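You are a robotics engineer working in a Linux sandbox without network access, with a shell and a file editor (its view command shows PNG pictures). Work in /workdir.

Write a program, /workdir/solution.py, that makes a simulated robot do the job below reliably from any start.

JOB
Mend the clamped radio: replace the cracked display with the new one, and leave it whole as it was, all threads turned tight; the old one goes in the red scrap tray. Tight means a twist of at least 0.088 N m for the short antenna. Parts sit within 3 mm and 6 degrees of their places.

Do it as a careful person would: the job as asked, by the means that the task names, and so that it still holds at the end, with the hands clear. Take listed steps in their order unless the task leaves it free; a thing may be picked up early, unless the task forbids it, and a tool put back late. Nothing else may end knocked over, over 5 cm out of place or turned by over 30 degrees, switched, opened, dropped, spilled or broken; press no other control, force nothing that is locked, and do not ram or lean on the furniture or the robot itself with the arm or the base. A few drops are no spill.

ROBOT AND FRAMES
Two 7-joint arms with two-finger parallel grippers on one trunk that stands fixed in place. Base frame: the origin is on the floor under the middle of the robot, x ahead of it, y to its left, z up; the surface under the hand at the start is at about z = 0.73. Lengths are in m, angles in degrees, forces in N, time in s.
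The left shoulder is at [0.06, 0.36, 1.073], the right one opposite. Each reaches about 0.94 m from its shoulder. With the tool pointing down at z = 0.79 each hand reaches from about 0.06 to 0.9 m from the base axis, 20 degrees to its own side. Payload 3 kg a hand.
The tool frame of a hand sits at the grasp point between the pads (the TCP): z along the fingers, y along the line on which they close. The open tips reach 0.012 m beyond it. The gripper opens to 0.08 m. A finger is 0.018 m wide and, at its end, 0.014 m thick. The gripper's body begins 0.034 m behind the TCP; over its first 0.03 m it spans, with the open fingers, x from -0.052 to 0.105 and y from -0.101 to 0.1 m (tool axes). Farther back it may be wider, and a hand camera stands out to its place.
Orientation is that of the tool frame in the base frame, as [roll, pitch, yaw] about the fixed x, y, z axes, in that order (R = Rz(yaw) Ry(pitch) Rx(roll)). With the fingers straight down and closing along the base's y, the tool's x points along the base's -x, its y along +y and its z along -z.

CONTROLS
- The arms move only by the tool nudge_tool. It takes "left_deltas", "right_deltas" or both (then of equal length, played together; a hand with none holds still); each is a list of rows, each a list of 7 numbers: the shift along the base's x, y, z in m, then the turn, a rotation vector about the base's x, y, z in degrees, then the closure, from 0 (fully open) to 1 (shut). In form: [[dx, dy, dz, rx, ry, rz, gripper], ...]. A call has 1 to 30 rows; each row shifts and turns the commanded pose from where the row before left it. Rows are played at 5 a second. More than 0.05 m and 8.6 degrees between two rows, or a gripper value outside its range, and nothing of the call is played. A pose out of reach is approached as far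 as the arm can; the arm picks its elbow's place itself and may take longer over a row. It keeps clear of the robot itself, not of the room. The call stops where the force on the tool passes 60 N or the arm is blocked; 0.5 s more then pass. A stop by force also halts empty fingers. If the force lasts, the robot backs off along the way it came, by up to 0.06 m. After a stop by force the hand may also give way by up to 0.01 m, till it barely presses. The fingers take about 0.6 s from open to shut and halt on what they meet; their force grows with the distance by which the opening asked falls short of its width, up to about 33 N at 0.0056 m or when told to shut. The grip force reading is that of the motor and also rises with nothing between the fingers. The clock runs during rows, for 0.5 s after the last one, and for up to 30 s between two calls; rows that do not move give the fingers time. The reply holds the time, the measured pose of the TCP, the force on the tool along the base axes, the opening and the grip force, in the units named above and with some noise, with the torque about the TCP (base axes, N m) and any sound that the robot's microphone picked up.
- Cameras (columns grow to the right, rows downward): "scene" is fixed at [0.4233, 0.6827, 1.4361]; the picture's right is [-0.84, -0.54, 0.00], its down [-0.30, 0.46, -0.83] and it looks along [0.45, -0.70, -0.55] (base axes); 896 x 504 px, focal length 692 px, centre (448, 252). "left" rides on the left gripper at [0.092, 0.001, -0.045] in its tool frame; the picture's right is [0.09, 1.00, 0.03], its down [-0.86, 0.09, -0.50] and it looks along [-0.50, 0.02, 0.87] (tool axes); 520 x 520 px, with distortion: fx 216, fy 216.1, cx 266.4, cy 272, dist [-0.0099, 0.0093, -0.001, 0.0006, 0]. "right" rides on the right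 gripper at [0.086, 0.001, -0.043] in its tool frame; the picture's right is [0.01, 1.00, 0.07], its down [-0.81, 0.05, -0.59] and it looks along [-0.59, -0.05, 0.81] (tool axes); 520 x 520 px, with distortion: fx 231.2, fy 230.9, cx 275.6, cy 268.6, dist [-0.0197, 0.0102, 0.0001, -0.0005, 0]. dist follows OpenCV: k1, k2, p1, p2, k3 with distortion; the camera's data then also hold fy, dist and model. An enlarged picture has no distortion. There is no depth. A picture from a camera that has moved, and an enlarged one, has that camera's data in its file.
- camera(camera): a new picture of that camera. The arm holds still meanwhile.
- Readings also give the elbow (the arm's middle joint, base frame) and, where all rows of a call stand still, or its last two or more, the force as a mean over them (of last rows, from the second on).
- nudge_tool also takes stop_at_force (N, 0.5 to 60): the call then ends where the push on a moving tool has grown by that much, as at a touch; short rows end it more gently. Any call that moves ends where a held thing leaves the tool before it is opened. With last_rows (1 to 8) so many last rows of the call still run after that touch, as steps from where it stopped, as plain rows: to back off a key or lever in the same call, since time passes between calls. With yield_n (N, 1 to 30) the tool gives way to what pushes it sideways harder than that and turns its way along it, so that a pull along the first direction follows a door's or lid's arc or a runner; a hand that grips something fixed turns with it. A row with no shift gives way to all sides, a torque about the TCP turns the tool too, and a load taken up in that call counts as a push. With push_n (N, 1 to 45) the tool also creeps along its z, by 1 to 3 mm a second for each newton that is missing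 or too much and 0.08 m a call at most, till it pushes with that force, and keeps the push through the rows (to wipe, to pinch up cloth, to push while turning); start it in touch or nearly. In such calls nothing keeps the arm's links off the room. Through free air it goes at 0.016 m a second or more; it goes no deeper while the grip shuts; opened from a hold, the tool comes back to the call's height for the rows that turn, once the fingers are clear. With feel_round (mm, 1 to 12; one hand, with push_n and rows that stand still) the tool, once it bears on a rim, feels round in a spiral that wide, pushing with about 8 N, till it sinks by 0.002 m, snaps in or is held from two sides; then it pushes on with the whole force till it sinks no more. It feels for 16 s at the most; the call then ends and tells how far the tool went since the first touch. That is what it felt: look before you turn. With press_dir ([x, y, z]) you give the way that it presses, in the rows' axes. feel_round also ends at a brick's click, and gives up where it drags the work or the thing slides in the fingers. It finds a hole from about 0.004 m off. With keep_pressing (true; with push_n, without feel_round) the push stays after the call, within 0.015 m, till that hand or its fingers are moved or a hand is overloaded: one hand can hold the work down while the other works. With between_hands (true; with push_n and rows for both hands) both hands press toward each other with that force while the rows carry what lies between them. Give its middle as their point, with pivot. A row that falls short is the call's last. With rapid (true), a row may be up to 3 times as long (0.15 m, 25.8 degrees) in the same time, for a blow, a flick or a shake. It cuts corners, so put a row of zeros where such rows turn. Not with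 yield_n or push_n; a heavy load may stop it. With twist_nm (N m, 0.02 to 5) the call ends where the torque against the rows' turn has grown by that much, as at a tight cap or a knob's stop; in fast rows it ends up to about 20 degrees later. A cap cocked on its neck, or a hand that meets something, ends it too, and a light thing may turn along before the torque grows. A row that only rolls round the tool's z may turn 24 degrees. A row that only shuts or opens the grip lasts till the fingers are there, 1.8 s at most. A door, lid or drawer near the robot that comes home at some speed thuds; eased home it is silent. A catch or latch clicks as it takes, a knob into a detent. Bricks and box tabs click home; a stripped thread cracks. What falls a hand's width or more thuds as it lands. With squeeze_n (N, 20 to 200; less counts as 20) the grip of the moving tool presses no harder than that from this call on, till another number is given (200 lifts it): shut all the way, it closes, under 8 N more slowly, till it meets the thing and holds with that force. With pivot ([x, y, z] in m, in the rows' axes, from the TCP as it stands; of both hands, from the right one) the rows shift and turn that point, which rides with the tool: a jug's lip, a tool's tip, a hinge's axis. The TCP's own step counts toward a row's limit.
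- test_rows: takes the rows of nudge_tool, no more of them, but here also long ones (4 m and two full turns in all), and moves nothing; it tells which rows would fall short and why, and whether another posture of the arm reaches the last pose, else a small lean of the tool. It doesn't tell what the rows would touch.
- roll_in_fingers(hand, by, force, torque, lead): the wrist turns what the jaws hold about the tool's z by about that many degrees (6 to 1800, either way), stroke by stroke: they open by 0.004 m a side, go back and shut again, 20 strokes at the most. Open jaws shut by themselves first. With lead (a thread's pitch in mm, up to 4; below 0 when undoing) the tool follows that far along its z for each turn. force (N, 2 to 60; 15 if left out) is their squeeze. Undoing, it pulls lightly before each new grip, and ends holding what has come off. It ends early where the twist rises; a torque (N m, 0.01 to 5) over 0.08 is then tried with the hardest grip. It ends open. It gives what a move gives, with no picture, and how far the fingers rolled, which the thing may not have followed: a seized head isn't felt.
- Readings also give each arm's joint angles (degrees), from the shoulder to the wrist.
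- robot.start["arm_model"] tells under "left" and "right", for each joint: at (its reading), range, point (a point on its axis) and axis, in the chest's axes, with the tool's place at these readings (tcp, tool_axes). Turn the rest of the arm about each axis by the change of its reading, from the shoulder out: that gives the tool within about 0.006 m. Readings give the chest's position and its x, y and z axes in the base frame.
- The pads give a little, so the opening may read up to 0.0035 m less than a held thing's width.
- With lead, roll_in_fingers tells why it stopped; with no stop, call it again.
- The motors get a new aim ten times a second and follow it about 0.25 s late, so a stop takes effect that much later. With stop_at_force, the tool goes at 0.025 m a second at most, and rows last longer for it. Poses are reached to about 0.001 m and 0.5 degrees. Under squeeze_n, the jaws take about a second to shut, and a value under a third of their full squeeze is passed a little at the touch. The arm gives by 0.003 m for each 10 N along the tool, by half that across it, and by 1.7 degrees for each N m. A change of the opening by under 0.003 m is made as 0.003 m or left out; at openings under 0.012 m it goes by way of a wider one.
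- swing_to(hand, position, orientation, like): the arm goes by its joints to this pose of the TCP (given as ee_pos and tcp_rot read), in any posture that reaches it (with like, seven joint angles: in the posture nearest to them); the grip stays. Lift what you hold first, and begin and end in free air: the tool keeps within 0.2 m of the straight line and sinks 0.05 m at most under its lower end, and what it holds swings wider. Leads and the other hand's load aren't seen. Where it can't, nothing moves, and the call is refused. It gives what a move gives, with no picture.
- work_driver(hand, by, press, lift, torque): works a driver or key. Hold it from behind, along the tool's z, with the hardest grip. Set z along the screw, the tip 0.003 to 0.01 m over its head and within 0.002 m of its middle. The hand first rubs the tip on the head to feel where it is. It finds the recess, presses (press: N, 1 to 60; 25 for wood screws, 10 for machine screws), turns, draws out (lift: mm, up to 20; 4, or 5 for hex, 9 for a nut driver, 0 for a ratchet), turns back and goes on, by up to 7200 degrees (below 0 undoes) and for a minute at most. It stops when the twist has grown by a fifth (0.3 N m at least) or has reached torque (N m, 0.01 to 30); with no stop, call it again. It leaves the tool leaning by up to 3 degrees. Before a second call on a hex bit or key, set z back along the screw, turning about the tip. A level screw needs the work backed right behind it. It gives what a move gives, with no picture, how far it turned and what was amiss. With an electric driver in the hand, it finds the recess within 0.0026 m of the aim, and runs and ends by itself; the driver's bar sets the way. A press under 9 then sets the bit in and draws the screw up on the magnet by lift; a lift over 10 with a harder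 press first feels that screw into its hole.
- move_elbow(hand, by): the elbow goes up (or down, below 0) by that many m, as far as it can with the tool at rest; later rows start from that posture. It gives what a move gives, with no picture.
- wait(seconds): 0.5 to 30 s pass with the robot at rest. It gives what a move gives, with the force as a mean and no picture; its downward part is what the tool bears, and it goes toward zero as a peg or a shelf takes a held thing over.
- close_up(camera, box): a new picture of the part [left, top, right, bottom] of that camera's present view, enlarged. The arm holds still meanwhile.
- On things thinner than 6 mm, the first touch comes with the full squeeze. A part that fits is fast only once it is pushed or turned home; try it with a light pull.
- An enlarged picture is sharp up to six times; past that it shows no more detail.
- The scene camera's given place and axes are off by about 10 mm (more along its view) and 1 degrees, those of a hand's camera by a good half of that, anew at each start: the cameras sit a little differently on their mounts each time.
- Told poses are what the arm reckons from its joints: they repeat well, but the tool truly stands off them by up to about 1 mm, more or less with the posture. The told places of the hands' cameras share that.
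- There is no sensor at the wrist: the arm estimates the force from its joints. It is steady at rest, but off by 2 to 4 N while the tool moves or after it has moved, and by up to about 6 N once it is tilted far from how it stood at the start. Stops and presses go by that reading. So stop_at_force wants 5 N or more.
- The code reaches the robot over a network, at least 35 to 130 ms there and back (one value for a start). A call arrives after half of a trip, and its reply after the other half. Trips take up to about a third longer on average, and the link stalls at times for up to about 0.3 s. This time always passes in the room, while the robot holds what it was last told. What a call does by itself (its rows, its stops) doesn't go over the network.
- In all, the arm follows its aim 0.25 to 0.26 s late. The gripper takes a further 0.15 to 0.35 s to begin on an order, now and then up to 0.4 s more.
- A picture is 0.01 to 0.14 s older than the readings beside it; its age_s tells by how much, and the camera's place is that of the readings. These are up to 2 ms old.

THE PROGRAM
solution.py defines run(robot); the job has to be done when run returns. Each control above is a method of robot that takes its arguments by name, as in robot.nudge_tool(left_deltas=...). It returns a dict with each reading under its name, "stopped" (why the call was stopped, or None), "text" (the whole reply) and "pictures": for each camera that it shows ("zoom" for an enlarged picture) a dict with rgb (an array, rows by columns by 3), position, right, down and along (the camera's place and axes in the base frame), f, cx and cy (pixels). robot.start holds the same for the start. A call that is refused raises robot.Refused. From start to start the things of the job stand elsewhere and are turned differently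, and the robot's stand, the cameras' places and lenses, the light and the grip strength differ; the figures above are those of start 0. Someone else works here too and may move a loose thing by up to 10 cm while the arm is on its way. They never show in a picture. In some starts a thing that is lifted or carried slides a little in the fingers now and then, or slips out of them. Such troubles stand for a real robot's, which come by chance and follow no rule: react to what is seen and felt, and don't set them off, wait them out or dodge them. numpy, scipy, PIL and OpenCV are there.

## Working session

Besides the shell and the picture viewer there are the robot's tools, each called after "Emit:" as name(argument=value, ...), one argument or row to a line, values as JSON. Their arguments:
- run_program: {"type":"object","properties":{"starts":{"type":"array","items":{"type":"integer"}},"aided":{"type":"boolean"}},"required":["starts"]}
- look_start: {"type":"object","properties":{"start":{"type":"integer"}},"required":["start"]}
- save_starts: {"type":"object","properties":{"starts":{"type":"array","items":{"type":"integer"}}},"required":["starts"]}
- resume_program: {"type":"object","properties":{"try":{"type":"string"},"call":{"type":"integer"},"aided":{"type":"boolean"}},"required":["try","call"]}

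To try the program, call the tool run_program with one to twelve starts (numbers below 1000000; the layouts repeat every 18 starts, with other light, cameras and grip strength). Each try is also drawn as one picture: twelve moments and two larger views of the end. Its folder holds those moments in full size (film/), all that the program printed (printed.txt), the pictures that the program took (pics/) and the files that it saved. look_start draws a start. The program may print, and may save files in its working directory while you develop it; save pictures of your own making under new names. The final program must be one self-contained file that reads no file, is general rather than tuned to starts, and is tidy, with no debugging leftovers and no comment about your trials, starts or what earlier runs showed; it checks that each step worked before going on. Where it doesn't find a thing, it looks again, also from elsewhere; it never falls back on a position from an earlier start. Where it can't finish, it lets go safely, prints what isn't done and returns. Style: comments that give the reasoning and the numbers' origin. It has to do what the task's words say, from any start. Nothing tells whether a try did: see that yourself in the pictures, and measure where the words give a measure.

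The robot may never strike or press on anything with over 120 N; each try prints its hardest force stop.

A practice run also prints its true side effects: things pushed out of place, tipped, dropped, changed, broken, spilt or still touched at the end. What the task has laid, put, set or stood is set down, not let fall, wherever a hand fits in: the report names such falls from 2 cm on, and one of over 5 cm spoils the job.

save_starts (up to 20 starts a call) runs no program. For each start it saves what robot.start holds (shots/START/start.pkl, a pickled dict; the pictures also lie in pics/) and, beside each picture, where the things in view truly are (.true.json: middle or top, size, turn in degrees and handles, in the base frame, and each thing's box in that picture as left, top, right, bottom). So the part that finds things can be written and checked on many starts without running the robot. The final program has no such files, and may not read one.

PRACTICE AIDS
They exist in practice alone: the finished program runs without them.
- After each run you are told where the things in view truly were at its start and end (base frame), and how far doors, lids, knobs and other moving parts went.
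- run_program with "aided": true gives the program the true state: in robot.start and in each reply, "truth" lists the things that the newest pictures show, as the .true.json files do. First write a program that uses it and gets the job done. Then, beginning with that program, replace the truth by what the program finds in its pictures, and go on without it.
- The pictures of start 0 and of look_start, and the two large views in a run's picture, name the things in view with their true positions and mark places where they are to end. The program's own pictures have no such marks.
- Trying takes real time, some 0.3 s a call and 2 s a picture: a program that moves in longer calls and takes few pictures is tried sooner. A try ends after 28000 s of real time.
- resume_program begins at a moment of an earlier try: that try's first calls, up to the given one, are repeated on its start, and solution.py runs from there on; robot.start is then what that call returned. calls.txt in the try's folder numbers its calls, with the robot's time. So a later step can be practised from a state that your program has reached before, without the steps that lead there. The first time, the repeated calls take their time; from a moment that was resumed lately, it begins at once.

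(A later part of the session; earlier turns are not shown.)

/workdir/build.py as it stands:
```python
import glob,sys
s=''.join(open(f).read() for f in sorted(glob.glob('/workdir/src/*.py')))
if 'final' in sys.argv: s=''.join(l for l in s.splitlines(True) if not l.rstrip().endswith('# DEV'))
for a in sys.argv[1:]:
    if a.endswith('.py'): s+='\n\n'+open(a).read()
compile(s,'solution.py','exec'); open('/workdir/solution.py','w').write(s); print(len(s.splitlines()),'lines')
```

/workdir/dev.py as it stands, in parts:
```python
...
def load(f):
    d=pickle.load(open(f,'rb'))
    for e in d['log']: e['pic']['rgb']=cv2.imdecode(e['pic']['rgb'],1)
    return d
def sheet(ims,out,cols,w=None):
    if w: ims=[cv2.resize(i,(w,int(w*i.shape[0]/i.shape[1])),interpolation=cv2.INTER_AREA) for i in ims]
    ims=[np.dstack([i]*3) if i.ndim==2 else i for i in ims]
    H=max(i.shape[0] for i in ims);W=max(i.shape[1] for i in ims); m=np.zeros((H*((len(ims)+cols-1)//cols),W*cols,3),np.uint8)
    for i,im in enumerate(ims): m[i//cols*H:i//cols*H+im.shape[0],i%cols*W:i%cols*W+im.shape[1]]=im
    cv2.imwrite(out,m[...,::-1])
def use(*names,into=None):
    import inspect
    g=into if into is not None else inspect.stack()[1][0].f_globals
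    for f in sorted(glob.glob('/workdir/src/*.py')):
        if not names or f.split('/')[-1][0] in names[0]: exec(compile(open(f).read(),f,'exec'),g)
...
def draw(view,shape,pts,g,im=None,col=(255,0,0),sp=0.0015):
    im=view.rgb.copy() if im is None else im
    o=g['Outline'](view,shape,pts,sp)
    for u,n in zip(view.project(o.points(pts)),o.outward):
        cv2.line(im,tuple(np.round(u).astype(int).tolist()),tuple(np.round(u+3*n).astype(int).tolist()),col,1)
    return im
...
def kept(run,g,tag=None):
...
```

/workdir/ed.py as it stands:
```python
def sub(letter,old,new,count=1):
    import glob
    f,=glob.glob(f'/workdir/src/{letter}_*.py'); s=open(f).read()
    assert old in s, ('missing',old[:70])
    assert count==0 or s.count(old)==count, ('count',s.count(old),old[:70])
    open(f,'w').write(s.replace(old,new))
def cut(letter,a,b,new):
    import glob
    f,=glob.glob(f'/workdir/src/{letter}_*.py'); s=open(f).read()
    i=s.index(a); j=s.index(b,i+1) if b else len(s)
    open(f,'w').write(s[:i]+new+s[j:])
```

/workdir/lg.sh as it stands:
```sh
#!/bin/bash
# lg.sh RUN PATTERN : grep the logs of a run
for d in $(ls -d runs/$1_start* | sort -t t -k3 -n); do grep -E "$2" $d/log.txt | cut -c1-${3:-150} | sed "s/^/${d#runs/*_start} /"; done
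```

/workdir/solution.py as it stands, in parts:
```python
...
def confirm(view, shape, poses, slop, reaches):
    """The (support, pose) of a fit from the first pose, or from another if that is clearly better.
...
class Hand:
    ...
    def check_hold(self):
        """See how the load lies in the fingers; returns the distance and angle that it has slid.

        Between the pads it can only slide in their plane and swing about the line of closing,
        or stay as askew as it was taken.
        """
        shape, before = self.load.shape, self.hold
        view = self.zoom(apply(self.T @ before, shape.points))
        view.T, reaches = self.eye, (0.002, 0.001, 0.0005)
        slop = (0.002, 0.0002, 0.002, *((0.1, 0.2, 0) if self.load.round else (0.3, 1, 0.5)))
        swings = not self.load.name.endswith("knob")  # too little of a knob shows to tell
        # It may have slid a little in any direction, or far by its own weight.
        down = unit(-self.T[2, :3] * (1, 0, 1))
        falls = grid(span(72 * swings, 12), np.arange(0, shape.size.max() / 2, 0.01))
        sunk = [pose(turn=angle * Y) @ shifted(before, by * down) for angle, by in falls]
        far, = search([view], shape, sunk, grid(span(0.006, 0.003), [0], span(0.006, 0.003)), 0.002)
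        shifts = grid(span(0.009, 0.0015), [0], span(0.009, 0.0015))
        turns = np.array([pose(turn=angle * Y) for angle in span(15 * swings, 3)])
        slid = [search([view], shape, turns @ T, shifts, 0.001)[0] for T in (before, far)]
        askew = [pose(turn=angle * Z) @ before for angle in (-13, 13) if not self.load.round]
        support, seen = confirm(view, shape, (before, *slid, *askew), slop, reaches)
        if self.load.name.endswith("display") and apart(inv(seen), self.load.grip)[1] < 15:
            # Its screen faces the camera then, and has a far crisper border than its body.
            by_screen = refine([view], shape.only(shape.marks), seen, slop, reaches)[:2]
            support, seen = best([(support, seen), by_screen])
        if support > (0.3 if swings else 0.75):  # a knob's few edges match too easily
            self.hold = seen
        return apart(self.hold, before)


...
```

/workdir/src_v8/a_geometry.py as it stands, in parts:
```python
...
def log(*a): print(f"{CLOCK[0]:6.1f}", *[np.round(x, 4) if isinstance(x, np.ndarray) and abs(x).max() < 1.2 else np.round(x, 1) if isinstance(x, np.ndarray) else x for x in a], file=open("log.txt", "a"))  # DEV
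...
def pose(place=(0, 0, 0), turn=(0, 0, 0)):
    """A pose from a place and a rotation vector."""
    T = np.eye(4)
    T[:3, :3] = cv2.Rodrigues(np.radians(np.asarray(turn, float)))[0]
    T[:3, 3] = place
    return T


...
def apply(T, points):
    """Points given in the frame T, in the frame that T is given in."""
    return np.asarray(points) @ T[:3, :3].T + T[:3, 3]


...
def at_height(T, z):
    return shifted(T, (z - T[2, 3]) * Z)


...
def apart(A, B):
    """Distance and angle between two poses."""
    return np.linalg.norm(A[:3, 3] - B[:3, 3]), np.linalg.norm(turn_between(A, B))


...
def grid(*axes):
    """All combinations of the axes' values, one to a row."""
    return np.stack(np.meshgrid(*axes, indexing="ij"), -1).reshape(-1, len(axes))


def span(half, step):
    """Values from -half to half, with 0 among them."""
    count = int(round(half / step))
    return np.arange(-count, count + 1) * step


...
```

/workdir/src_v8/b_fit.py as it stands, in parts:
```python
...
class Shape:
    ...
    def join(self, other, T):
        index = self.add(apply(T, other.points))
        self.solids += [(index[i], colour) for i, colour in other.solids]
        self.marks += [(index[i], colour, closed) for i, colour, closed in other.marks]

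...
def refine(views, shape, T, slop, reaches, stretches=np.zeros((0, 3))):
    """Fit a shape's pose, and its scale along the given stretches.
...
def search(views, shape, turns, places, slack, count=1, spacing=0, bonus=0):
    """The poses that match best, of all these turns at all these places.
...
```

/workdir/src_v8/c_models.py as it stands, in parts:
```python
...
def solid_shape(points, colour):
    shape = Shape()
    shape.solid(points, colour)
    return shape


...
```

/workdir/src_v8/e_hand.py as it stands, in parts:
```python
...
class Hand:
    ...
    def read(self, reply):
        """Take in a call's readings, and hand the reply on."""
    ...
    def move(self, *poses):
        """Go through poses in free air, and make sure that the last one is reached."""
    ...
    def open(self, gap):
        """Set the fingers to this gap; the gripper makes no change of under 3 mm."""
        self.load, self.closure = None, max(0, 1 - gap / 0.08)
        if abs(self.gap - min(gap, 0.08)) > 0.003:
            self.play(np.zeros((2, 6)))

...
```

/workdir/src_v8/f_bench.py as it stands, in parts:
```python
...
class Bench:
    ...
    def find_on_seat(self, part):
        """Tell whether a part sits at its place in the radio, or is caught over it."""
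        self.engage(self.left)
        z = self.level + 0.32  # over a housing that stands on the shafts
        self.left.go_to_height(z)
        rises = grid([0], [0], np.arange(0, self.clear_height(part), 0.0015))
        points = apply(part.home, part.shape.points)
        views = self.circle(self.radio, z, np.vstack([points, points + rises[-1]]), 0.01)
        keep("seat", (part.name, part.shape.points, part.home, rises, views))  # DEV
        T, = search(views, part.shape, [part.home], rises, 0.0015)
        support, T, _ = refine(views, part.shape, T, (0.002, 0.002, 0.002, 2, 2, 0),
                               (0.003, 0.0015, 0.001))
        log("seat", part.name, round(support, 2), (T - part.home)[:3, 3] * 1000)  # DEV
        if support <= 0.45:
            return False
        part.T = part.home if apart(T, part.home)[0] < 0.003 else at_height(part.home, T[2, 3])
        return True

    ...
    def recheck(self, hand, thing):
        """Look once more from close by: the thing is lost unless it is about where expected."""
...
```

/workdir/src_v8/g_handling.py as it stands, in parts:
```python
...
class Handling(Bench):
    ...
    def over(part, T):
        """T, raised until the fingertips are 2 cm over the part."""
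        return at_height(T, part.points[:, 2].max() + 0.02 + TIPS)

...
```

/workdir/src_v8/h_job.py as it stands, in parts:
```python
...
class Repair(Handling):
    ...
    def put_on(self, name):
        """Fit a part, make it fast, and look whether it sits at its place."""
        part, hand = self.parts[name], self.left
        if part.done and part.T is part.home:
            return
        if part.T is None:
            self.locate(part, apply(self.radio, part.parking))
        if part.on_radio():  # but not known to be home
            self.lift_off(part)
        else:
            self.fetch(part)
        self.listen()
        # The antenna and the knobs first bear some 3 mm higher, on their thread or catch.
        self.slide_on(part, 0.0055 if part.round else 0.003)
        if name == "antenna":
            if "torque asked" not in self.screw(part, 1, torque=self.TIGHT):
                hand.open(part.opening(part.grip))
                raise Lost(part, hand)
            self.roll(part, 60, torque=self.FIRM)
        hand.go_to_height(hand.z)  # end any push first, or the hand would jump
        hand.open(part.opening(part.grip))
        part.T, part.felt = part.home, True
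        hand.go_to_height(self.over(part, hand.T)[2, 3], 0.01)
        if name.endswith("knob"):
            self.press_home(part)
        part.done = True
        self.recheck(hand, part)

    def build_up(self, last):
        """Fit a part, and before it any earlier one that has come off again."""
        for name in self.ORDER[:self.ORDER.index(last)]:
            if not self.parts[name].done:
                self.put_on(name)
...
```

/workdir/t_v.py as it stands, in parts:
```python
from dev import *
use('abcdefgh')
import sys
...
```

View /tmp/v.png

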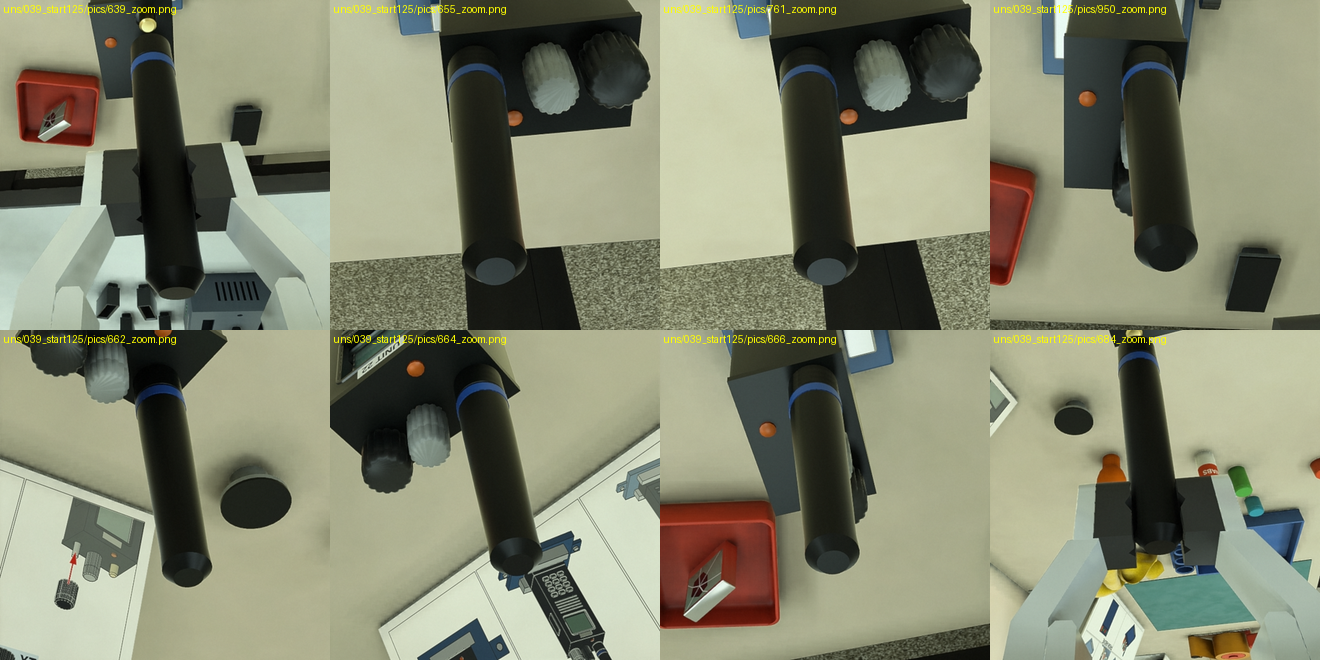

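```bash
cd /workdir && for r in 032 035 037 038; do for d in runs/${r}_start*; do echo "${d#runs/} $(grep -m1 "pulled antenna" $d/log.txt | sed 's/.*antenna//; s/\].*/]/; s/  */ /g') | $(grep -m1 "hold antenna" $d/log.txt | sed 's/.*antenna//; s/  */ /g') | $(grep "still antenna" $d/log.txt | tail -1 | sed 's/.*antenna//; s/  */ /g')"; done; done | python -c "
import sys,re
for l in sys.stdin: print(re.sub(r'(\d\.\d)\d{2,}',r'\1',l.rstrip()).replace('_start','_'))" | awk 'NR<=24'
cat > t_m.py <<'E'
import re,glob,numpy as np
np.set_printoptions(precision=2,suppress=True,linewidth=200)
num=lambda s:np.array([float(x) for x in s.split()])
for d in sorted(glob.glob('runs/0[23][0-9]_start*')):
    try: L=open(d+'/log.txt').read().splitlines()
    except OSError: continue
    R=[(num(m[1]),float(m[2])) for l in L if (m:=re.search(r'radio [\d.]+ \[([^\]]*)\] (-?[\d.]+) ',l))]
    if not R: continue
    p,a=R[-1]; a=np.radians(a); M=np.array([[np.cos(a),np.sin(a),0],[-np.sin(a),np.cos(a),0],[0,0,1]]); at=None; step=''
    for i,l in enumerate(L):
        if '=====' in l: step=l.split('=====')[1].split()[0]
        if 'RECOVER the housing' in l and ('left the tool' in L[i-1] or 'DROP' in L[i-1]):
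            at=num(re.findall(r'\[([^\]]*)\]',L[i-1])[-1]); kind='drop' if 'DROP' in L[i-1] else 'slip'
        if at is not None and (m:=re.search(r'seat housing ([\d.]+)',l)) and float(m[1])>.45: print(d[5:],kind,step,M@(at-p),'on seat'); at=None
        if at is not None and (m:=re.search(r'locate housing ([\d.]+) \[([^\]]*)\]',l)):
            c=[(float(k[1]),k) for x in L[max(0,i-60):i] if (k:=re.search(r'candidate housing ([\d.]+).*?\[([^\]]*)\] \[([^\]]*)\]',x))]
            k=max(c,key=lambda e:e[0])[1] if c else None
            print(d[5:],kind,step,M@(at-p),'->',m[1],k and M@(num(k[2])-p),k and M@num(k[3])); at=None
E
python t_m.py
```

```text
032_72  [-0.0 -0.2 0.3] |  0.55 [ 1.6 0. -1.1] [0. 0.1 0. ] |  0.8 [0.7 0.1 0. ] 0.0
032_73  [-0.2 -0.7 -0.2] |  0.71 [ 0.7 -0.1 -0.8] [-0. -0.1 -0. ] |  0.72 [-0.3 0.1 0. ] 0.0
032_74  [-0.2 0.1 -0.3] |  0.62 [-0.0 -0.1 0.8] [-0.1 -0.1 0. ] |  0.82 [-0.2 -0.0 0. ] 0.0
032_75  [-0.6 0.3 -0.5] |  0.62 [ 1.7 0. -1.2] [-0. -0.1 0. ] |  0.23 [ 1.4 -0.4 0. ] 0.0
032_76  [0.0 0.1 0.2] |  0.59 [ 1. 0. -1.3] [-0.1 -0. 0. ] |  0.82 [1.3 0.3 0. ] 0.0
032_77  [-0.1 -0.2 0.2] |  0.77 [ 1.1 0. -1.7] [ 0.1 -0. 0. ] |  0.79 [-0.2 0.8 0. ] 0.0
032_78  [-0.4 0.5 -0.5] |  0.69 [0.9 0.1 0.6] [-0.1 0. 0. ] |  0.72 [-0.3 0.1 0. ] 0.0
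032_79  [-0.2 -1.0 0.6] |  0.67 [-0.0 -0.0 -0.1] [ 0.1 -0. 0. ] |  0.85 [0.8 0.5 0. ] 0.0
032_80  [ 0.0 -0.4 -0.6] |  0.65 [ 0.4 -0.0 0.3] [ 0. -0. 0.] |  0.57 [-0.6 0.0 0. ] 0.0
032_81  [-0.2 0.3 0.0] |  0.69 [-0.0 0.1 -0.0] [ 0. -0.1 -0. ] |  0.77 [ 0.3 -0.4 0. ] 0.0
032_82  [-0.2 0.1 -0.2] |  0.66 [ 0.7 -0.0 0.7] [-0. -0.1 -0. ] |  0.71 [-1.1 -2.1 0. ] 0.0
032_83  [-0.1 -0.2 0.5] |  0.73 [ 2.1 0. -0.2] [-0. -3.1 0. ] |  0.77 [-0.5 0.0 0. ] 0.0
035_84  [ 0.2 0.0 -0.4] |  0.7 [-0.1 0.1 -0.0] [ 0. -0. 0.] |  0.73 [-0.3 0.8 0. ] 0.0
035_85  [-0.1 0.2 -0.2] |  0.69 [ 0.4 0.0 -0.7] [ 0.1 -0.1 0. ] |  0.83 [ 0.0 -0.5 0. ] 0.0
035_86  [-0.1 -0.2 -0.2] |  0.67 [ 0.8 -0. -1.2] [ 0. -0. 0.] |  0.85 [0.3 0.1 0. ] 0.0
035_87  [-0.0 0.3 -0.2] |  0.68 [0.6 0.0 0.5] [-0.1 -0. -0. ] |  0.76 [-0.3 -1.7 0. ] 0.0
035_88  [-0.3 -0.2 -0.3] |  0.6 [0.2 0.0 0.0] [ 0.1 -0. -0. ] |  0.77 [-0.0 -0.3 0. ] 0.0
035_89  [-0.1 0.0 -0.6] |  0.66 [-0.3 0.1 -0.3] [-0. -0. -0.] |  0.63 [ 0.2 -0.6 0. ] 0.0
035_90  [-0.5 -0.1 -0.0] |  0.55 [-1.6 0.2 -0.3] [ 0. -0.1 0. ] |  0.76 [-0.6 -0.2 0. ] 0.0
035_91  [-0.1 -0.0 -0.42 ] |  0.58 [-0.2 0.0 -0.2] [-0. -0. -0.] |  0.76 [-0.0 0.8 0. ] 0.0
035_92  [ 0.4 0.3 -0.2 ] |  0.56 [ 1.9 0.1 -0.3] [ 0. -0. 0.] |  0.71 [-0.9 0.2 0. ] 0.0
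035_93  [ 0.1 -0.6 0.6] |  0.62 [ 1.5 0. -0.6] [ 0. -0. -0.] |  0.59 [ 1.7 -1. 0. ] 0.0
035_94  [-0.7 0.2 -0.5] |  0.68 [-0.6 -0.0 0.2] [-0. -0.1 0. ] |  0.72 [-0.4 -0.0 0. ] 0.0
035_95  [-0.0 0.3 -0.0] |  0.59 [0.3 0.0 0.7] [ 0. -0.1 0. ] |  0.77 [-0.0 -0.6 0. ] 0.0
026_start3 slip fit [0.03 0.25 0.26] -> 0.65 [-0.    0.22  0.03] [0.71 0.71 0.  ]
027_start43 slip fit [0.   0.2  0.31] -> 0.62 [0.13 0.33 0.02] [-0.7  -0.72  0.  ]
027_start46 slip fit [-0.    0.07  0.28] -> 0.86 [0.06 0.23 0.02] [-0.41  0.91  0.  ]
027_start53 slip fit [0.   0.15 0.31] -> 0.75 [-0.04  0.14  0.03] [-0.64  0.77  0.  ]
028_start0 drop take [-0.02  0.16  0.13] -> 0.76 [-0.02  0.16 -0.  ] [0. 0. 1.]
028_start4 drop take [0.   0.   0.31] on seat
029_start1 drop take [-0.01  0.1   0.23] -> 0.63 [-0.1   0.16  0.03] [-0.47  0.88  0.  ]
029_start10 drop take [-0.01  0.13  0.14] -> 0.33 [-0.04  0.15  0.02] [-0.58  0.82  0.  ]
029_start11 drop take [-0.01  0.09  0.26] -> 0.43 [-0.1   0.12  0.02] [0.05 1.   0.  ]
029_start12 drop take [-0.    0.07  0.29] -> 0.68 [0.11 0.09 0.02] [-0.76  0.65  0.  ]
029_start14 drop take [-0.01  0.1   0.18] -> 0.63 [-0.06  0.12  0.02] [-0.24  0.97  0.  ]
029_start15 drop take [-0.08  0.07  0.2 ] -> 0.66 [-0.13  0.08  0.02] [-1.    0.06  0.  ]
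029_start16 drop take [-0.02  0.09  0.25] -> 0.49 [-0.    0.35  0.03] [ 0.09 -1.    0.  ]
029_start17 drop take [-0.01  0.06  0.3 ] -> 0.56 [-0.14  0.18  0.03] [0.59 0.81 0.  ]
029_start4 drop take [-0.01  0.03  0.31] -> 0.47 [-0.12  0.37  0.02] [1.   0.09 0.  ]
029_start5 drop take [-0.01  0.09  0.26] -> 0.76 [0.05 0.27 0.02] [-0.34  0.94  0.  ]
029_start8 drop take [-0.03  0.12  0.13] -> 0.69 [-0.    0.13  0.03] [-0.76 -0.65  0.  ]
029_start9 drop take [-0.01  0.11  0.13] -> 0.74 [-0.01  0.11 -0.  ] [0. 0. 1.]
031_start0 drop take [-0.1   0.08  0.14] -> 0.78 [-0.1   0.07  0.06] [0. 0. 1.]
031_start1 drop fit [-0.08  0.09  0.3 ] -> 0.72 [-0.11  0.26  0.02] [0.43 0.9  0.  ]
031_start10 drop fit [-0.   -0.    0.13] on seat
031_start11 drop fit [-0.11  0.07  0.24] -> 0.77 [-0.21 -0.06  0.02] [ 0.43 -0.9   0.  ]
031_start12 drop take [-0.    0.    0.24] on seat
031_start16 drop fit [-0.08  0.1   0.19] -> 0.81 [-0.05  0.1   0.06] [0. 0. 1.]
031_start2 drop fit [-0.04  0.03  0.28] -> 0.75 [-0.18  0.05  0.02] [-0.99  0.14  0.  ]
031_start3 drop take [-0.08  0.18  0.3 ] -> 0.69 [-0.13  0.31  0.02] [-0.57  0.82  0.  ]
031_start4 drop take [-0.11  0.07  0.15] -> 0.71 [-0.19  0.11  0.02] [-0.99  0.12  0.  ]
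031_start5 drop fit [-0.12  0.1   0.24] -> 0.84 [-0.12  0.1   0.05] [0. 0. 1.]
031_start8 drop fit [ 0.   -0.    0.13] on seat
031_start9 drop fit [ 0.   -0.    0.13] on seat
032_start77 slip take [-0.11  0.11  0.12] -> 0.79 [-0.12  0.1   0.05] [0. 0. 1.]
032_start80 slip take [-0.04  0.05  0.3 ] -> 0.79 [-0.12  0.07  0.02] [-0.88  0.48  0.  ]
033_start19 drop fit [-0.1   0.18  0.27] -> 0.73 [0.07 0.18 0.04] [ 0.84 -0.54  0.  ]
033_start20 drop fit [-0.05  0.05  0.28] -> 0.85 [-0.13  0.08  0.02] [-1.   -0.03  0.  ]
033_start21 drop fit [-0.04  0.08  0.3 ] -> 0.83 [-0.05  0.1   0.06] [0. 0. 1.]
033_start22 drop take [-0.02  0.02  0.31] -> 0.75 [-0.08  0.17  0.02] [-0.94 -0.35  0.  ]
033_start22 slip fit [-0.07  0.29  0.15] -> 0.77 [0.03 0.26 0.03] [ 0.97 -0.24  0.  ]
033_start22 slip fit [-0.05  0.06  0.31] -> 0.6 [0.06 0.18 0.02] [ 0.99 -0.12  0.  ]
033_start23 drop fit [-0.09  0.06  0.28] -> 0.75 [-0.1   0.05  0.06] [0. 0. 1.]
033_start26 drop fit [-0.1   0.06  0.22] -> 0.79 [-0.18  0.05  0.03] [-0.96  0.29  0.  ]
033_start27 drop fit [-0.    0.    0.27] on seat
033_start28 drop fit [-0.12  0.06  0.28] -> 0.73 [-0.07 -0.02  0.03] [-0.02 -1.    0.  ]
033_start28 slip fit [-0.07 -0.06  0.2 ] -> 0.65 [-0.07 -0.02  0.03] [-0.02 -1.    0.  ]
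033_start29 drop take [-0.    0.    0.31] on seat
033_start30 drop fit [-0.02  0.05  0.28] -> 0.73 [-0.09  0.22  0.02] [-0.46  0.89  0.  ]
033_start32 drop take [-0.11  0.2   0.25] -> 0.72 [0.04 0.16 0.02] [ 0.15 -0.99  0.  ]
033_start33 drop fit [-0.14  0.01  0.29] -> 0.66 [-0.1  -0.07  0.02] [ 0.37 -0.93  0.  ]
034_start18 drop take [-0.03  0.06  0.31] -> 0.26 [-0.01  0.02  0.02] [0. 1. 0.]
034_start34 drop take [ 0.   -0.    0.29] on seat
034_start35 drop fit [ 0.   -0.    0.14] on seat
034_start36 drop fit [-0.08  0.06  0.3 ] -> 0.78 [-0.14  0.11  0.03] [-0.62  0.78  0.  ]
034_start39 drop take [-0.05  0.11  0.14] -> 0.85 [-0.11  0.14  0.02] [-0.88  0.48  0.  ]
034_start40 drop take [-0.08  0.05  0.25] -> 0.35 [ 0.2  -0.02  0.03] [ 0.12  0.99 -0.09]
034_start41 drop fit [-0.05  0.09  0.28] -> 0.68 [-0.04  0.09  0.02] [0.87 0.49 0.01]
034_start44 drop take [-0.08  0.05  0.27] -> 0.49 [-0.05  0.47  0.02] [-1.   -0.04  0.  ]
034_start45 drop take [0.   0.   0.19] on seat
034_start55 drop take [-0.   -0.    0.26] on seat
034_start56 drop fit [-0.06  0.05  0.28] -> 0.78 [0.08 0.2  0.02] [ 0.1 -1.   0. ]
034_start57 drop fit [-0.06  0.14  0.3 ] -> 0.85 [-0.21  0.05  0.02] [-0.94 -0.35  0.  ]
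038_start113 slip take [-0.    0.    0.17] on seat
```

```bash
cd /workdir && python - <<'E'
from ed import *
sub('h','''        part.done = True
        self.recheck(hand, part)
''','''        part.done = True
        if name == "antenna":
            # The wrist has stopped anywhere. One view gives a place poorly along its line of
            # sight, so look along the same line as when the place was measured.
            hand.move(self.over(part, part.home @ part.grip))
        self.recheck(hand, part)
''')
sub('f','''        part.T = part.home if apart(T, part.home)[0] < 0.003 else at_height(part.home, T[2, 3])
''','''        # Sight is good to 3 mm; it takes twice that to doubt a part that was felt to go home.
        caught = T[2, 3] - part.home[2, 3] > (0.006 if part.done else 0.003)
        part.T = at_height(part.home, T[2, 3]) if caught else part.home
''')
E
python build.py
```

```text
2176 lines
```

Emit:
run_program(
  starts=[125,75],
)

```text
start 125: the program ran to its end; ended at 809 s after 469 calls; force stops 0; side effects: none; picture: runs/040_start125/film.png
truly, at the start (base frame, m): new display middle [0.784, -0.168, 0.713], turned 126.0 degrees; radio housing middle [0.652, -0.011, 0.789], turned -94.0 degrees; channel knob middle [0.658, -0.013, 0.861], turned -94.0 degrees; volume knob middle [0.657, -0.032, 0.859], turned -94.0 degrees; short antenna middle [0.66, 0.009, 0.894], turned -94.0 degrees; cracked display middle [0.644, -0.01, 0.819], turned -94.0 degrees; red scrap tray top [0.535, -0.182, 0.697], turned -107.0 degrees; scrap tray middle [0.535, -0.182, 0.705], turned -107.0 degrees
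truly, at the end (base frame, m): new display middle [0.645, -0.01, 0.819], turned -93.0 degrees; radio housing middle [0.652, -0.011, 0.789], turned -93.0 degrees; channel knob middle [0.658, -0.013, 0.861], turned -93.0 degrees; volume knob middle [0.657, -0.032, 0.859], turned 9.0 degrees; short antenna middle [0.66, 0.009, 0.894], turned 130.0 degrees; cracked display middle [0.536, -0.184, 0.717], turned -150.0 degrees; red scrap tray top [0.535, -0.182, 0.697], turned -107.0 degrees; battery pocket middle [0.514, -0.595, 0.761], turned -119.0 degrees; battery pocket middle [0.581, -0.611, 0.761], turned -86.0 degrees; tube cap middle [0.489, 0.43, 0.702], turned 98.0 degrees; bottle cap middle [0.596, 0.497, 0.705], turned 49.0 degrees; brush cap middle [0.61, 0.402, 0.711], turned 133.0 degrees; charger cover middle [0.722, -0.667, 0.782], turned -96.0 degrees; cleaning caddy middle [0.652, 0.631, 0.705], turned -98.0 degrees; dusting brush middle [0.689, 0.443, 0.73], turned -58.0 degrees; swab tube middle [0.65, 0.348, 0.725], turned -130.0 degrees
The radio is mended.

start 75: the program ran to its end; ended at 771 s after 427 calls; force stops 0; side effects: none; picture: runs/040_start75/film.png
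truly, at the start (base frame, m): new display middle [0.681, 0.127, 0.746], turned 142.0 degrees; radio housing middle [0.618, 0.052, 0.82], turned -92.0 degrees; channel knob middle [0.625, 0.05, 0.891], turned -92.0 degrees; volume knob middle [0.624, 0.032, 0.89], turned -92.0 degrees; short antenna middle [0.626, 0.072, 0.924], turned -92.0 degrees; cracked display middle [0.611, 0.053, 0.851], turned -92.0 degrees; red scrap tray top [0.503, -0.099, 0.729], turned 93.0 degrees; scrap tray middle [0.503, -0.099, 0.736], turned 93.0 degrees; display holder middle [0.678, -0.147, 0.734], turned 34.0 degrees; brush cap middle [0.573, 0.377, 0.744], turned 66.0 degrees; tube cap middle [0.536, 0.424, 0.735], turned 65.0 degrees; swab tube middle [0.629, 0.46, 0.758], turned -44.0 degrees
truly, at the end (base frame, m): new display middle [0.611, 0.052, 0.851], turned -91.0 degrees; radio housing middle [0.619, 0.053, 0.82], turned -91.0 degrees; channel knob middle [0.625, 0.05, 0.891], turned -91.0 degrees; volume knob middle [0.624, 0.032, 0.89], turned -93.0 degrees; short antenna middle [0.626, 0.072, 0.924], turned 122.0 degrees; cracked display middle [0.504, -0.099, 0.75], turned -120.0 degrees; red scrap tray top [0.503, -0.099, 0.729], turned 93.0 degrees; battery pocket middle [0.518, -0.588, 0.748], turned -101.0 degrees; dusting brush middle [0.573, 0.497, 0.763], turned -110.0 degrees; bottle cap middle [0.517, 0.477, 0.737], turned 71.0 degrees; cleaning caddy middle [0.56, 0.647, 0.738], turned -72.0 degrees; battery pocket middle [0.621, -0.58, 0.748], turned -89.0 degrees; tube cap middle [0.536, 0.424, 0.735], turned 65.0 degrees; swab tube middle [0.629, 0.46, 0.758], turned -44.0 degrees; brush cap middle [0.573, 0.377, 0.744], turned 66.0 degrees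; charger cover middle [0.771, -0.595, 0.77], turned -122.0 degrees
The radio is mended.
```

```bash
cd /workdir && ./lg.sh 040 'hold antenna|still antenna|seat|RECOVER|slide antenna|torque|roll guess' 125 | sed 's/  */ /g'
```

```text
75 212.1 hold antenna 0.68 [ 0.8025 -0.0377 -0.3086] [-0. -0.1 0. ]
75 218.7 hold antenna 0.71 [0.0058 0.1712 0.0609] [ 0.1 -0.1 0. ]
75 225.9 still antenna 0.74 [-0.1626 -0.3053 0. ] 0.0
75 308.9 RECOVER the housing is not where it should be
75 654.2 still antenna 0.79 [-0.1111 -0.377 0. ] 0.0
75 672.5 hold antenna 0.48 [ 0.7261 0.0708 -0.5853] [-0. 0. 0.]
75 677.0 slide antenna [0. 0.] [-0.2 -0. 2.8]
75 747.8 !! None the twist at the wrist rose to the torque asked for [0.6256 0.0727 0.9463]
75 747.8 roll {'torque': 0.1} 1012.0 0.0222 [-0.7098 -1.1248 0.5148]
75 759.8 !! None the twist at the wrist rose to the torque asked for [0.6257 0.0727 0.9463]
75 759.8 roll {'torque': 0.14} 1.0 0.0222 [-0.6373 -1.0813 0.5148]
75 766.8 still antenna 0.83 [ 0. -1.4 0. ] 0.0
125 219.7 hold antenna 0.55 [-1.6 0.1 -2.4] [-0.1 3. -0. ]
125 226.3 hold antenna 0.54 [-0.0687 0.0521 0.2806] [-0. -0. 0.]
125 233.8 still antenna 0.85 [-0.486 -0.5442 0. ] 0.0
125 556.2 RECOVER the volume knob is not where it should be
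125 674.3 still antenna 0.93 [-0.0503 -0.3001 0. ] 0.0
125 693.4 hold antenna 0.44 [ 0.8364 0.0762 -1.1655] [-0.1 -0. 0. ]
125 697.8 slide antenna [0. 0.] [-0.2 1.9 2.4]
125 757.3 roll {'torque': 0.1} 860.0 0.0231 [ 1.7 3.5 -0.2]
125 784.6 !! None the twist at the wrist rose to the torque asked for [0.6599 0.0082 0.9185]
125 784.6 roll {'torque': 0.1} 109.0 0.0226 [ 0.8283 -0.5308 0.7664]
125 797.2 !! None the twist at the wrist rose to the torque asked for [0.66 0.0082 0.9186]
125 797.2 roll {'torque': 0.14} 2.0 0.0226 [ 0.9179 -0.656 0.8663]
125 804.3 still antenna 0.74 [-0.1 2.5 0. ] 0.0
```

```bash
cd /workdir && python - <<'E'
import re,glob,numpy as np
n=0
for d in sorted(glob.glob('runs/03[0-9]_start*')+glob.glob('runs/040_start*')):
    try: L=open(d+'/log.txt').read().splitlines()
    except OSError: continue
    A=[re.sub(r'(\d\.\d)\d{2,}',r'\1',re.sub(' +',' ',l)) for l in L if re.search(r'(hold|slide|close|set down) antenna',l)]
    for i,l in enumerate(A):
        if m:=re.search(r'hold antenna ([\d.]+) \[(.*?)\] \[(.*?)\]',l):
            n+=1
            if abs(np.array(m[3].split(),float)).max()>1.5: print(d[5:],'|'.join(A[i:i+2]).replace(' antenna',''))
print(n)
E
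cat t_v.py; export OMP_NUM_THREADS=1; cat > t_n.py <<'E'
from dev import *
use('abcdefgh'); G=globals()
ims=[]
for run,ts in (('040_start125',(219.7,693.4)),('032_start83',(0,))):
    K=[(c,x) for t,c,x in kept('runs/'+run,G,'hold') if x[0]=='antenna']
    for t in ts:
        c,(name,pts,T,v)=min(K,key=lambda e:abs(e[0]-t)); sh=solid_shape(pts,'dark'); im=draw(v,sh,apply(T,pts),G)
        for a in (-4,-3,-2,-1,0,1,2,3,4):
            A=search([v],sh,[pose(turn=a*Y)@T],grid(span(0.009,0.0015),[0],span(0.009,0.0015)),0.001)[0]
            s,A,_=refine([v],sh,A,(0.002,0.0002,0.002,.1,.2,0),(0.002,0.001,0.0005)); print(a,round(s,2),((apply(A,sh.middle)-apply(T,sh.middle))*1000).round(1),end='; ')
        s,A,_=refine([v],sh,T,(0.002,0.0002,0.002,.1,.2,0),(0.002,0.001,0.0005)); print('\n from before',round(s,2),((A-T)[:3,3]*1000).round(1))
        ims.append(im)
sheet(ims,'/tmp/v.png',3)
E
python t_n.py
```

```text
031_start8 1071.3 hold 0.87 [ 3.9 0.2 10.4] [ 0. 14.9 0. ]|1077.7 hold 0.61 [-1.8 -0.2 0.8] [-0. -0. 0.]
032_start83  215.1 hold 0.73 [ 2.1 0. -0.2] [-0. -3.1 0. ]| 222.2 hold 0.7 [ 0.2 -0.0 -0.1] [-0. -0.1 0. ]
033_start19 1155.0 hold 0.96 [-0. 0.1 -3.8] [ 0. -8.8 -0. ]|1156.8 hold 0.92 [0.0 0.0 0.0] [ 0. 0.1 -0. ]
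033_start22 3619.4 hold 0.96 [ 0.8 -0.2 -4.1] [-0. -9. 0.]|3621.2 hold 1.0 [ 0.0 -0.0 -0.0] [-0. 0. 0.]
034_start40 1466.6 hold 0.64 [-0.9 0.0 -1.0] [0.1 2.9 0. ]|1471.0 slide [0. 0.] [ 0. -1.2 4.2]
035_start90  700.4 hold 0.81 [ 6.4 -0. 0.9] [0.1 6. 0. ]| 702.6 hold 0.84 [-0.1 0.0 0.4] [ 0.1 -0.1 -0. ]
040_start125  219.7 hold 0.55 [-1.6 0.1 -2.4] [-0.1 3. -0. ]| 226.3 hold 0.54 [-0.0 0.0 0.2] [-0. -0. 0.]
265
from dev import *
use('abcdefgh')
import sys
ims=[]; A=sys.argv[1:]
for run,t0,t1 in zip(A[::3],A[1::3],A[2::3]):
  for t,c,x in kept(run if '/' in run else 'runs/'+run.replace('_','_start'),globals()):
    if t in('still','hold') and float(t0)<=c<=float(t1):
        name,pts,T,v=x
        sh={**{k:s for k,(s,_) in radio_parts().items()},'new display':display_shape(),'scrap tray':tray_shape()}[name]
        sh=sh.scaled(np.ptp(pts,axis=0)/sh.size)
        im=draw(v,sh,apply(T,sh.points),globals())
        im=cv2.resize(im,(400,400),interpolation=cv2.INTER_AREA); cv2.putText(im,f'{run[-2:]} {t} {c:.0f} {name}',(5,20),0,0.6,(255,255,0),2); ims.append(im)
sheet(ims[:12],'/tmp/v.png',4)
-4 0.69 [ 4.7 -0.  -4.7]; -3 0.71 [ 3.8 -0.  -4.4]; -2 0.69 [ 2.9  0.  -4. ]; -1 0.66 [ 2.   0.  -3.7]; 0 0.71 [ 1.1  0.1 -3.3]; 1 0.65 [ 0.1  0.  -3. ]; 2 0.67 [-0.7  0.1 -2.7]; 3 0.57 [-1.6  0.1 -2.4]; 4 0.45 [-2.5  0.1 -2.1]; 
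 from before 0.38 [-1.5  0.1  0.3]
-4 0.22 [-12.7  -0.4   2. ]; -3 0.46 [ 0.1  0.1 -1.5]; -2 0.51 [ 0.3  0.1 -1.4]; -1 0.54 [ 1.5  0.  -1.4]; 0 0.51 [ 0.5  0.1 -1. ]; 1 0.49 [-0.3  0.2 -0.7]; 2 0.44 [-1.   0.2 -0.4]; 3 0.45 [-1.7  0.2 -0.1]; 4 0.38 [-2.3  0.2  0. ]; 
 from before 0.43 [ 0.8  0.2 -1.1]
-4 0.72 [ 3.   0.  -0.5]; -3 0.74 [ 2.1  0.  -0.2]; -2 0.66 [1.2 0.1 0.2]; -1 0.81 [ 0.9  0.1 -0.4]; 0 0.62 [-0.9  0.2  1.1]; 1 0.53 [-1.8  0.1  1.4]; 2 0.39 [-2.7 -0.   1.7]; 3 0.43 [-3.6 -0.1  2.1]; 4 0.43 [-4.  -0.   1.7]; 
 from before 0.57 [-0.1  0.1 -0.1]
```

View /tmp/v.png

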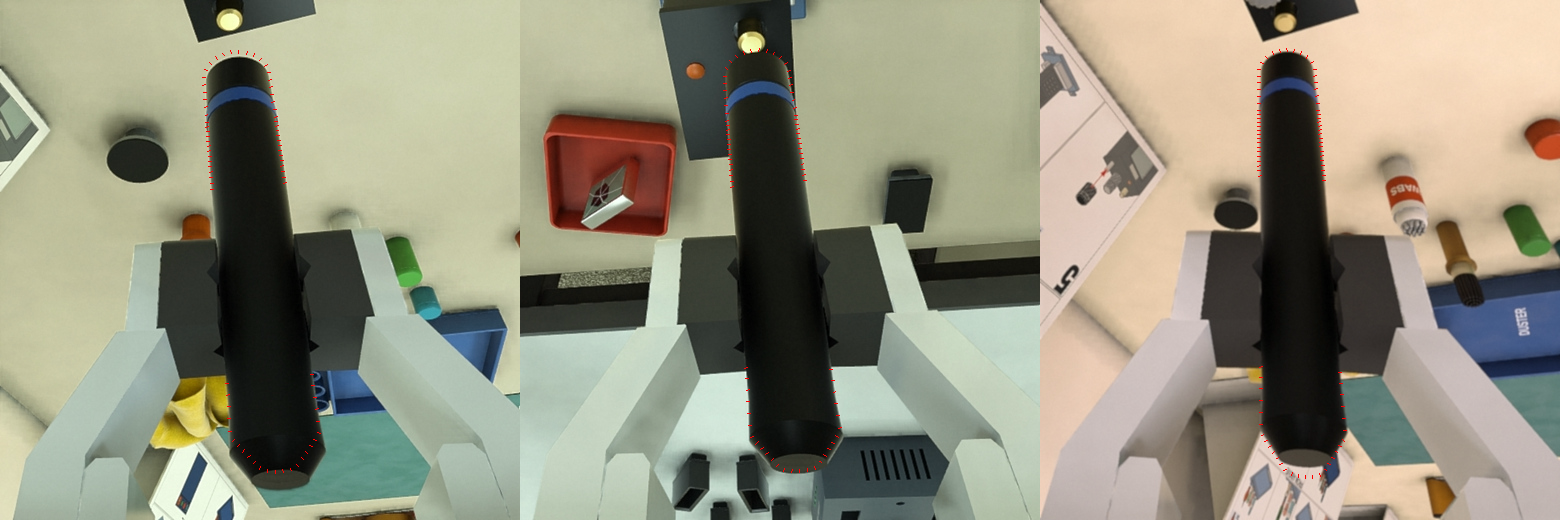

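```bash
cd /workdir && python build.py final >/dev/null && cp solution.py /tmp/old.py && python - <<'E'
from ed import *
sub('e','''        support, seen = confirm(view, shape, (before, *slid, *askew), slop, reaches)
''','''        likely = before
        if swings and self.load.round:  # seen so nearly end on, a plain slide can pass for a swing
            straight, = search([view], shape, [before], shifts, 0.001)
            _, likely = confirm(view, shape, (before, straight), slop, reaches)
        support, seen = confirm(view, shape, (likely, *slid, *askew), slop, reaches)
''')
E
python build.py final && cp solution.py /tmp/new.py && cat > t_o.py <<'E'
from dev import *
import sys
def load_mod(f):
    g={}; exec(compile(open(f).read(),f,'exec'),g); return g
M=[load_mod(f) for f in ('/tmp/old.py','/tmp/new.py')]; D=[]
for run in sorted(sum([glob.glob(p) for p in sys.argv[1:]],[])):
    g=M[0]
    for t,c,(name,pts,T,v) in kept(run,g,'hold'):
        if name!='antenna': continue
        res=[]
        for g in M:
            p=g['Part'].__new__(g['Part']); p.name,p.shape,p.round=name,g['solid_shape'](pts,'dark'),True
            h=g['Hand'].__new__(g['Hand']); h.load,h.hold,h.eye,h.T=p,T,v.T,g['tool_pose']((0,0,0)); h.zoom=lambda pts:v
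            h.check_hold(); res.append(np.append((h.hold-T)[[0,2],3]*1000,g['turn_between'](T,h.hold)[1]))
        D.append(np.concatenate(res))
        if abs(res[0]-res[1]).max()>1: print(run[5:],c,res[0].round(1),'->',res[1].round(1))
D=np.array(D); D=D[abs(D).max(1)<5]; print(len(D),D.mean(0).round(2),D.std(0).round(2))
E
export OMP_NUM_THREADS=1; (python t_o.py 'runs/03[1-4]_*' > /tmp/s1.txt 2>&1 & python t_o.py 'runs/03[578]_*' 'runs/040_*' > /tmp/s2.txt 2>&1; wait); cat /tmp/s1.txt /tmp/s2.txt
```

```text
2127 lines
Traceback (most recent call last):
  File "/workdir/t_o.py", line 8, in <module>
    for t,c,(name,pts,T,v) in kept(run,g,'hold'):
                              ~~~~^^^^^^^^^^^^^^
  File "/workdir/dev.py", line 38, in kept
    f=open(f'{run}/keep.pkl','rb')
FileNotFoundError: [Errno 2] No such file or directory: 'runs/031_start0/keep.pkl'
035_start90 695.5 [ 0.3 -0.1 -0. ] -> [ 8.1 24.3  0.1]
035_start90 700.4 [11.   0.5  6. ] -> [ 8.8  5.  -0.1]
Traceback (most recent call last):
  File "/workdir/t_o.py", line 8, in <module>
    for t,c,(name,pts,T,v) in kept(run,g,'hold'):
                              ~~~~^^^^^^^^^^^^^^
  File "/workdir/dev.py", line 38, in kept
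    f=open(f'{run}/keep.pkl','rb')
FileNotFoundError: [Errno 2] No such file or directory: 'runs/037_start97/keep.pkl'
```

```bash
cd /workdir && ls && diff -r src_v8 src; wc -l src/*.py solution.py
```

```text
build.py
cal.pkl
cases
dev.py
drop.py
e1.py
ed.py
layouts.py
lg.sh
mkcases.py
mont.py
pics
radio.pkl
runs
sfm.pkl
shots
show.sh
solution.py
src
src_v1
src_v2
src_v3
src_v4
src_v5
src_v6
src_v7
src_v8
start0
summ.py
t_b.py
t_bias.py
t_c.py
t_cal.py
t_d.py
t_disp0.py
t_dry.py
t_e.py
t_f.py
t_find.py
t_g.py
t_h.py
t_h2.py
t_hand.py
t_hold.py
t_i.py
t_id.py
t_j.py
t_k.py
t_kfit.py
t_kfit2.py
t_l.py
t_leaf.py
t_m.py
t_n.py
t_names.py
t_o.py
t_p.py
t_pad0.py
t_pad1.py
t_park.py
t_plan.py
t_post.py
t_q.py
t_r.py
t_radio0.py
t_rank.py
t_s.py
t_same.py
t_sfm.py
t_t.py
t_table.py
t_v.py
t_w.py
t_w2.py
t_x.py
tries.py
win.sh
x_base.py
x_collect.py
x_elbow.py
diff -r src_v8/e_hand.py src/e_hand.py
315c315,319
<         support, seen = confirm(view, shape, (before, *slid, *askew), slop, reaches)
---
>         likely = before
>         if swings and self.load.round:  # seen so nearly end on, a plain slide can pass for a swing
>             straight, = search([view], shape, [before], shifts, 0.001)
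>             _, likely = confirm(view, shape, (before, straight), slop, reaches)
>         support, seen = confirm(view, shape, (likely, *slid, *askew), slop, reaches)
diff -r src_v8/f_bench.py src/f_bench.py
479c479,481
<         part.T = part.home if apart(T, part.home)[0] < 0.003 else at_height(part.home, T[2, 3])
---
>         # Sight is good to 3 mm; it takes twice that to doubt a part that was felt to go home.
>         caught = T[2, 3] - part.home[2, 3] > (0.006 if part.done else 0.003)
>         part.T = at_height(part.home, T[2, 3]) if caught else part.home
diff -r src_v8/h_job.py src/h_job.py
232a233,236
>         if name == "antenna":
>             # The wrist has stopped anywhere. One view gives a place poorly along its line of
>             # sight, so look along the same line as when the place was measured.
>             hand.move(self.over(part, part.home @ part.grip))
   208 src/a_geometry.py
   303 src/b_fit.py
   145 src/c_models.py
    73 src/d_table.py
   327 src/e_hand.py
   510 src/f_bench.py
   307 src/g_handling.py
   307 src/h_job.py
  2127 solution.py
  4307 total
```

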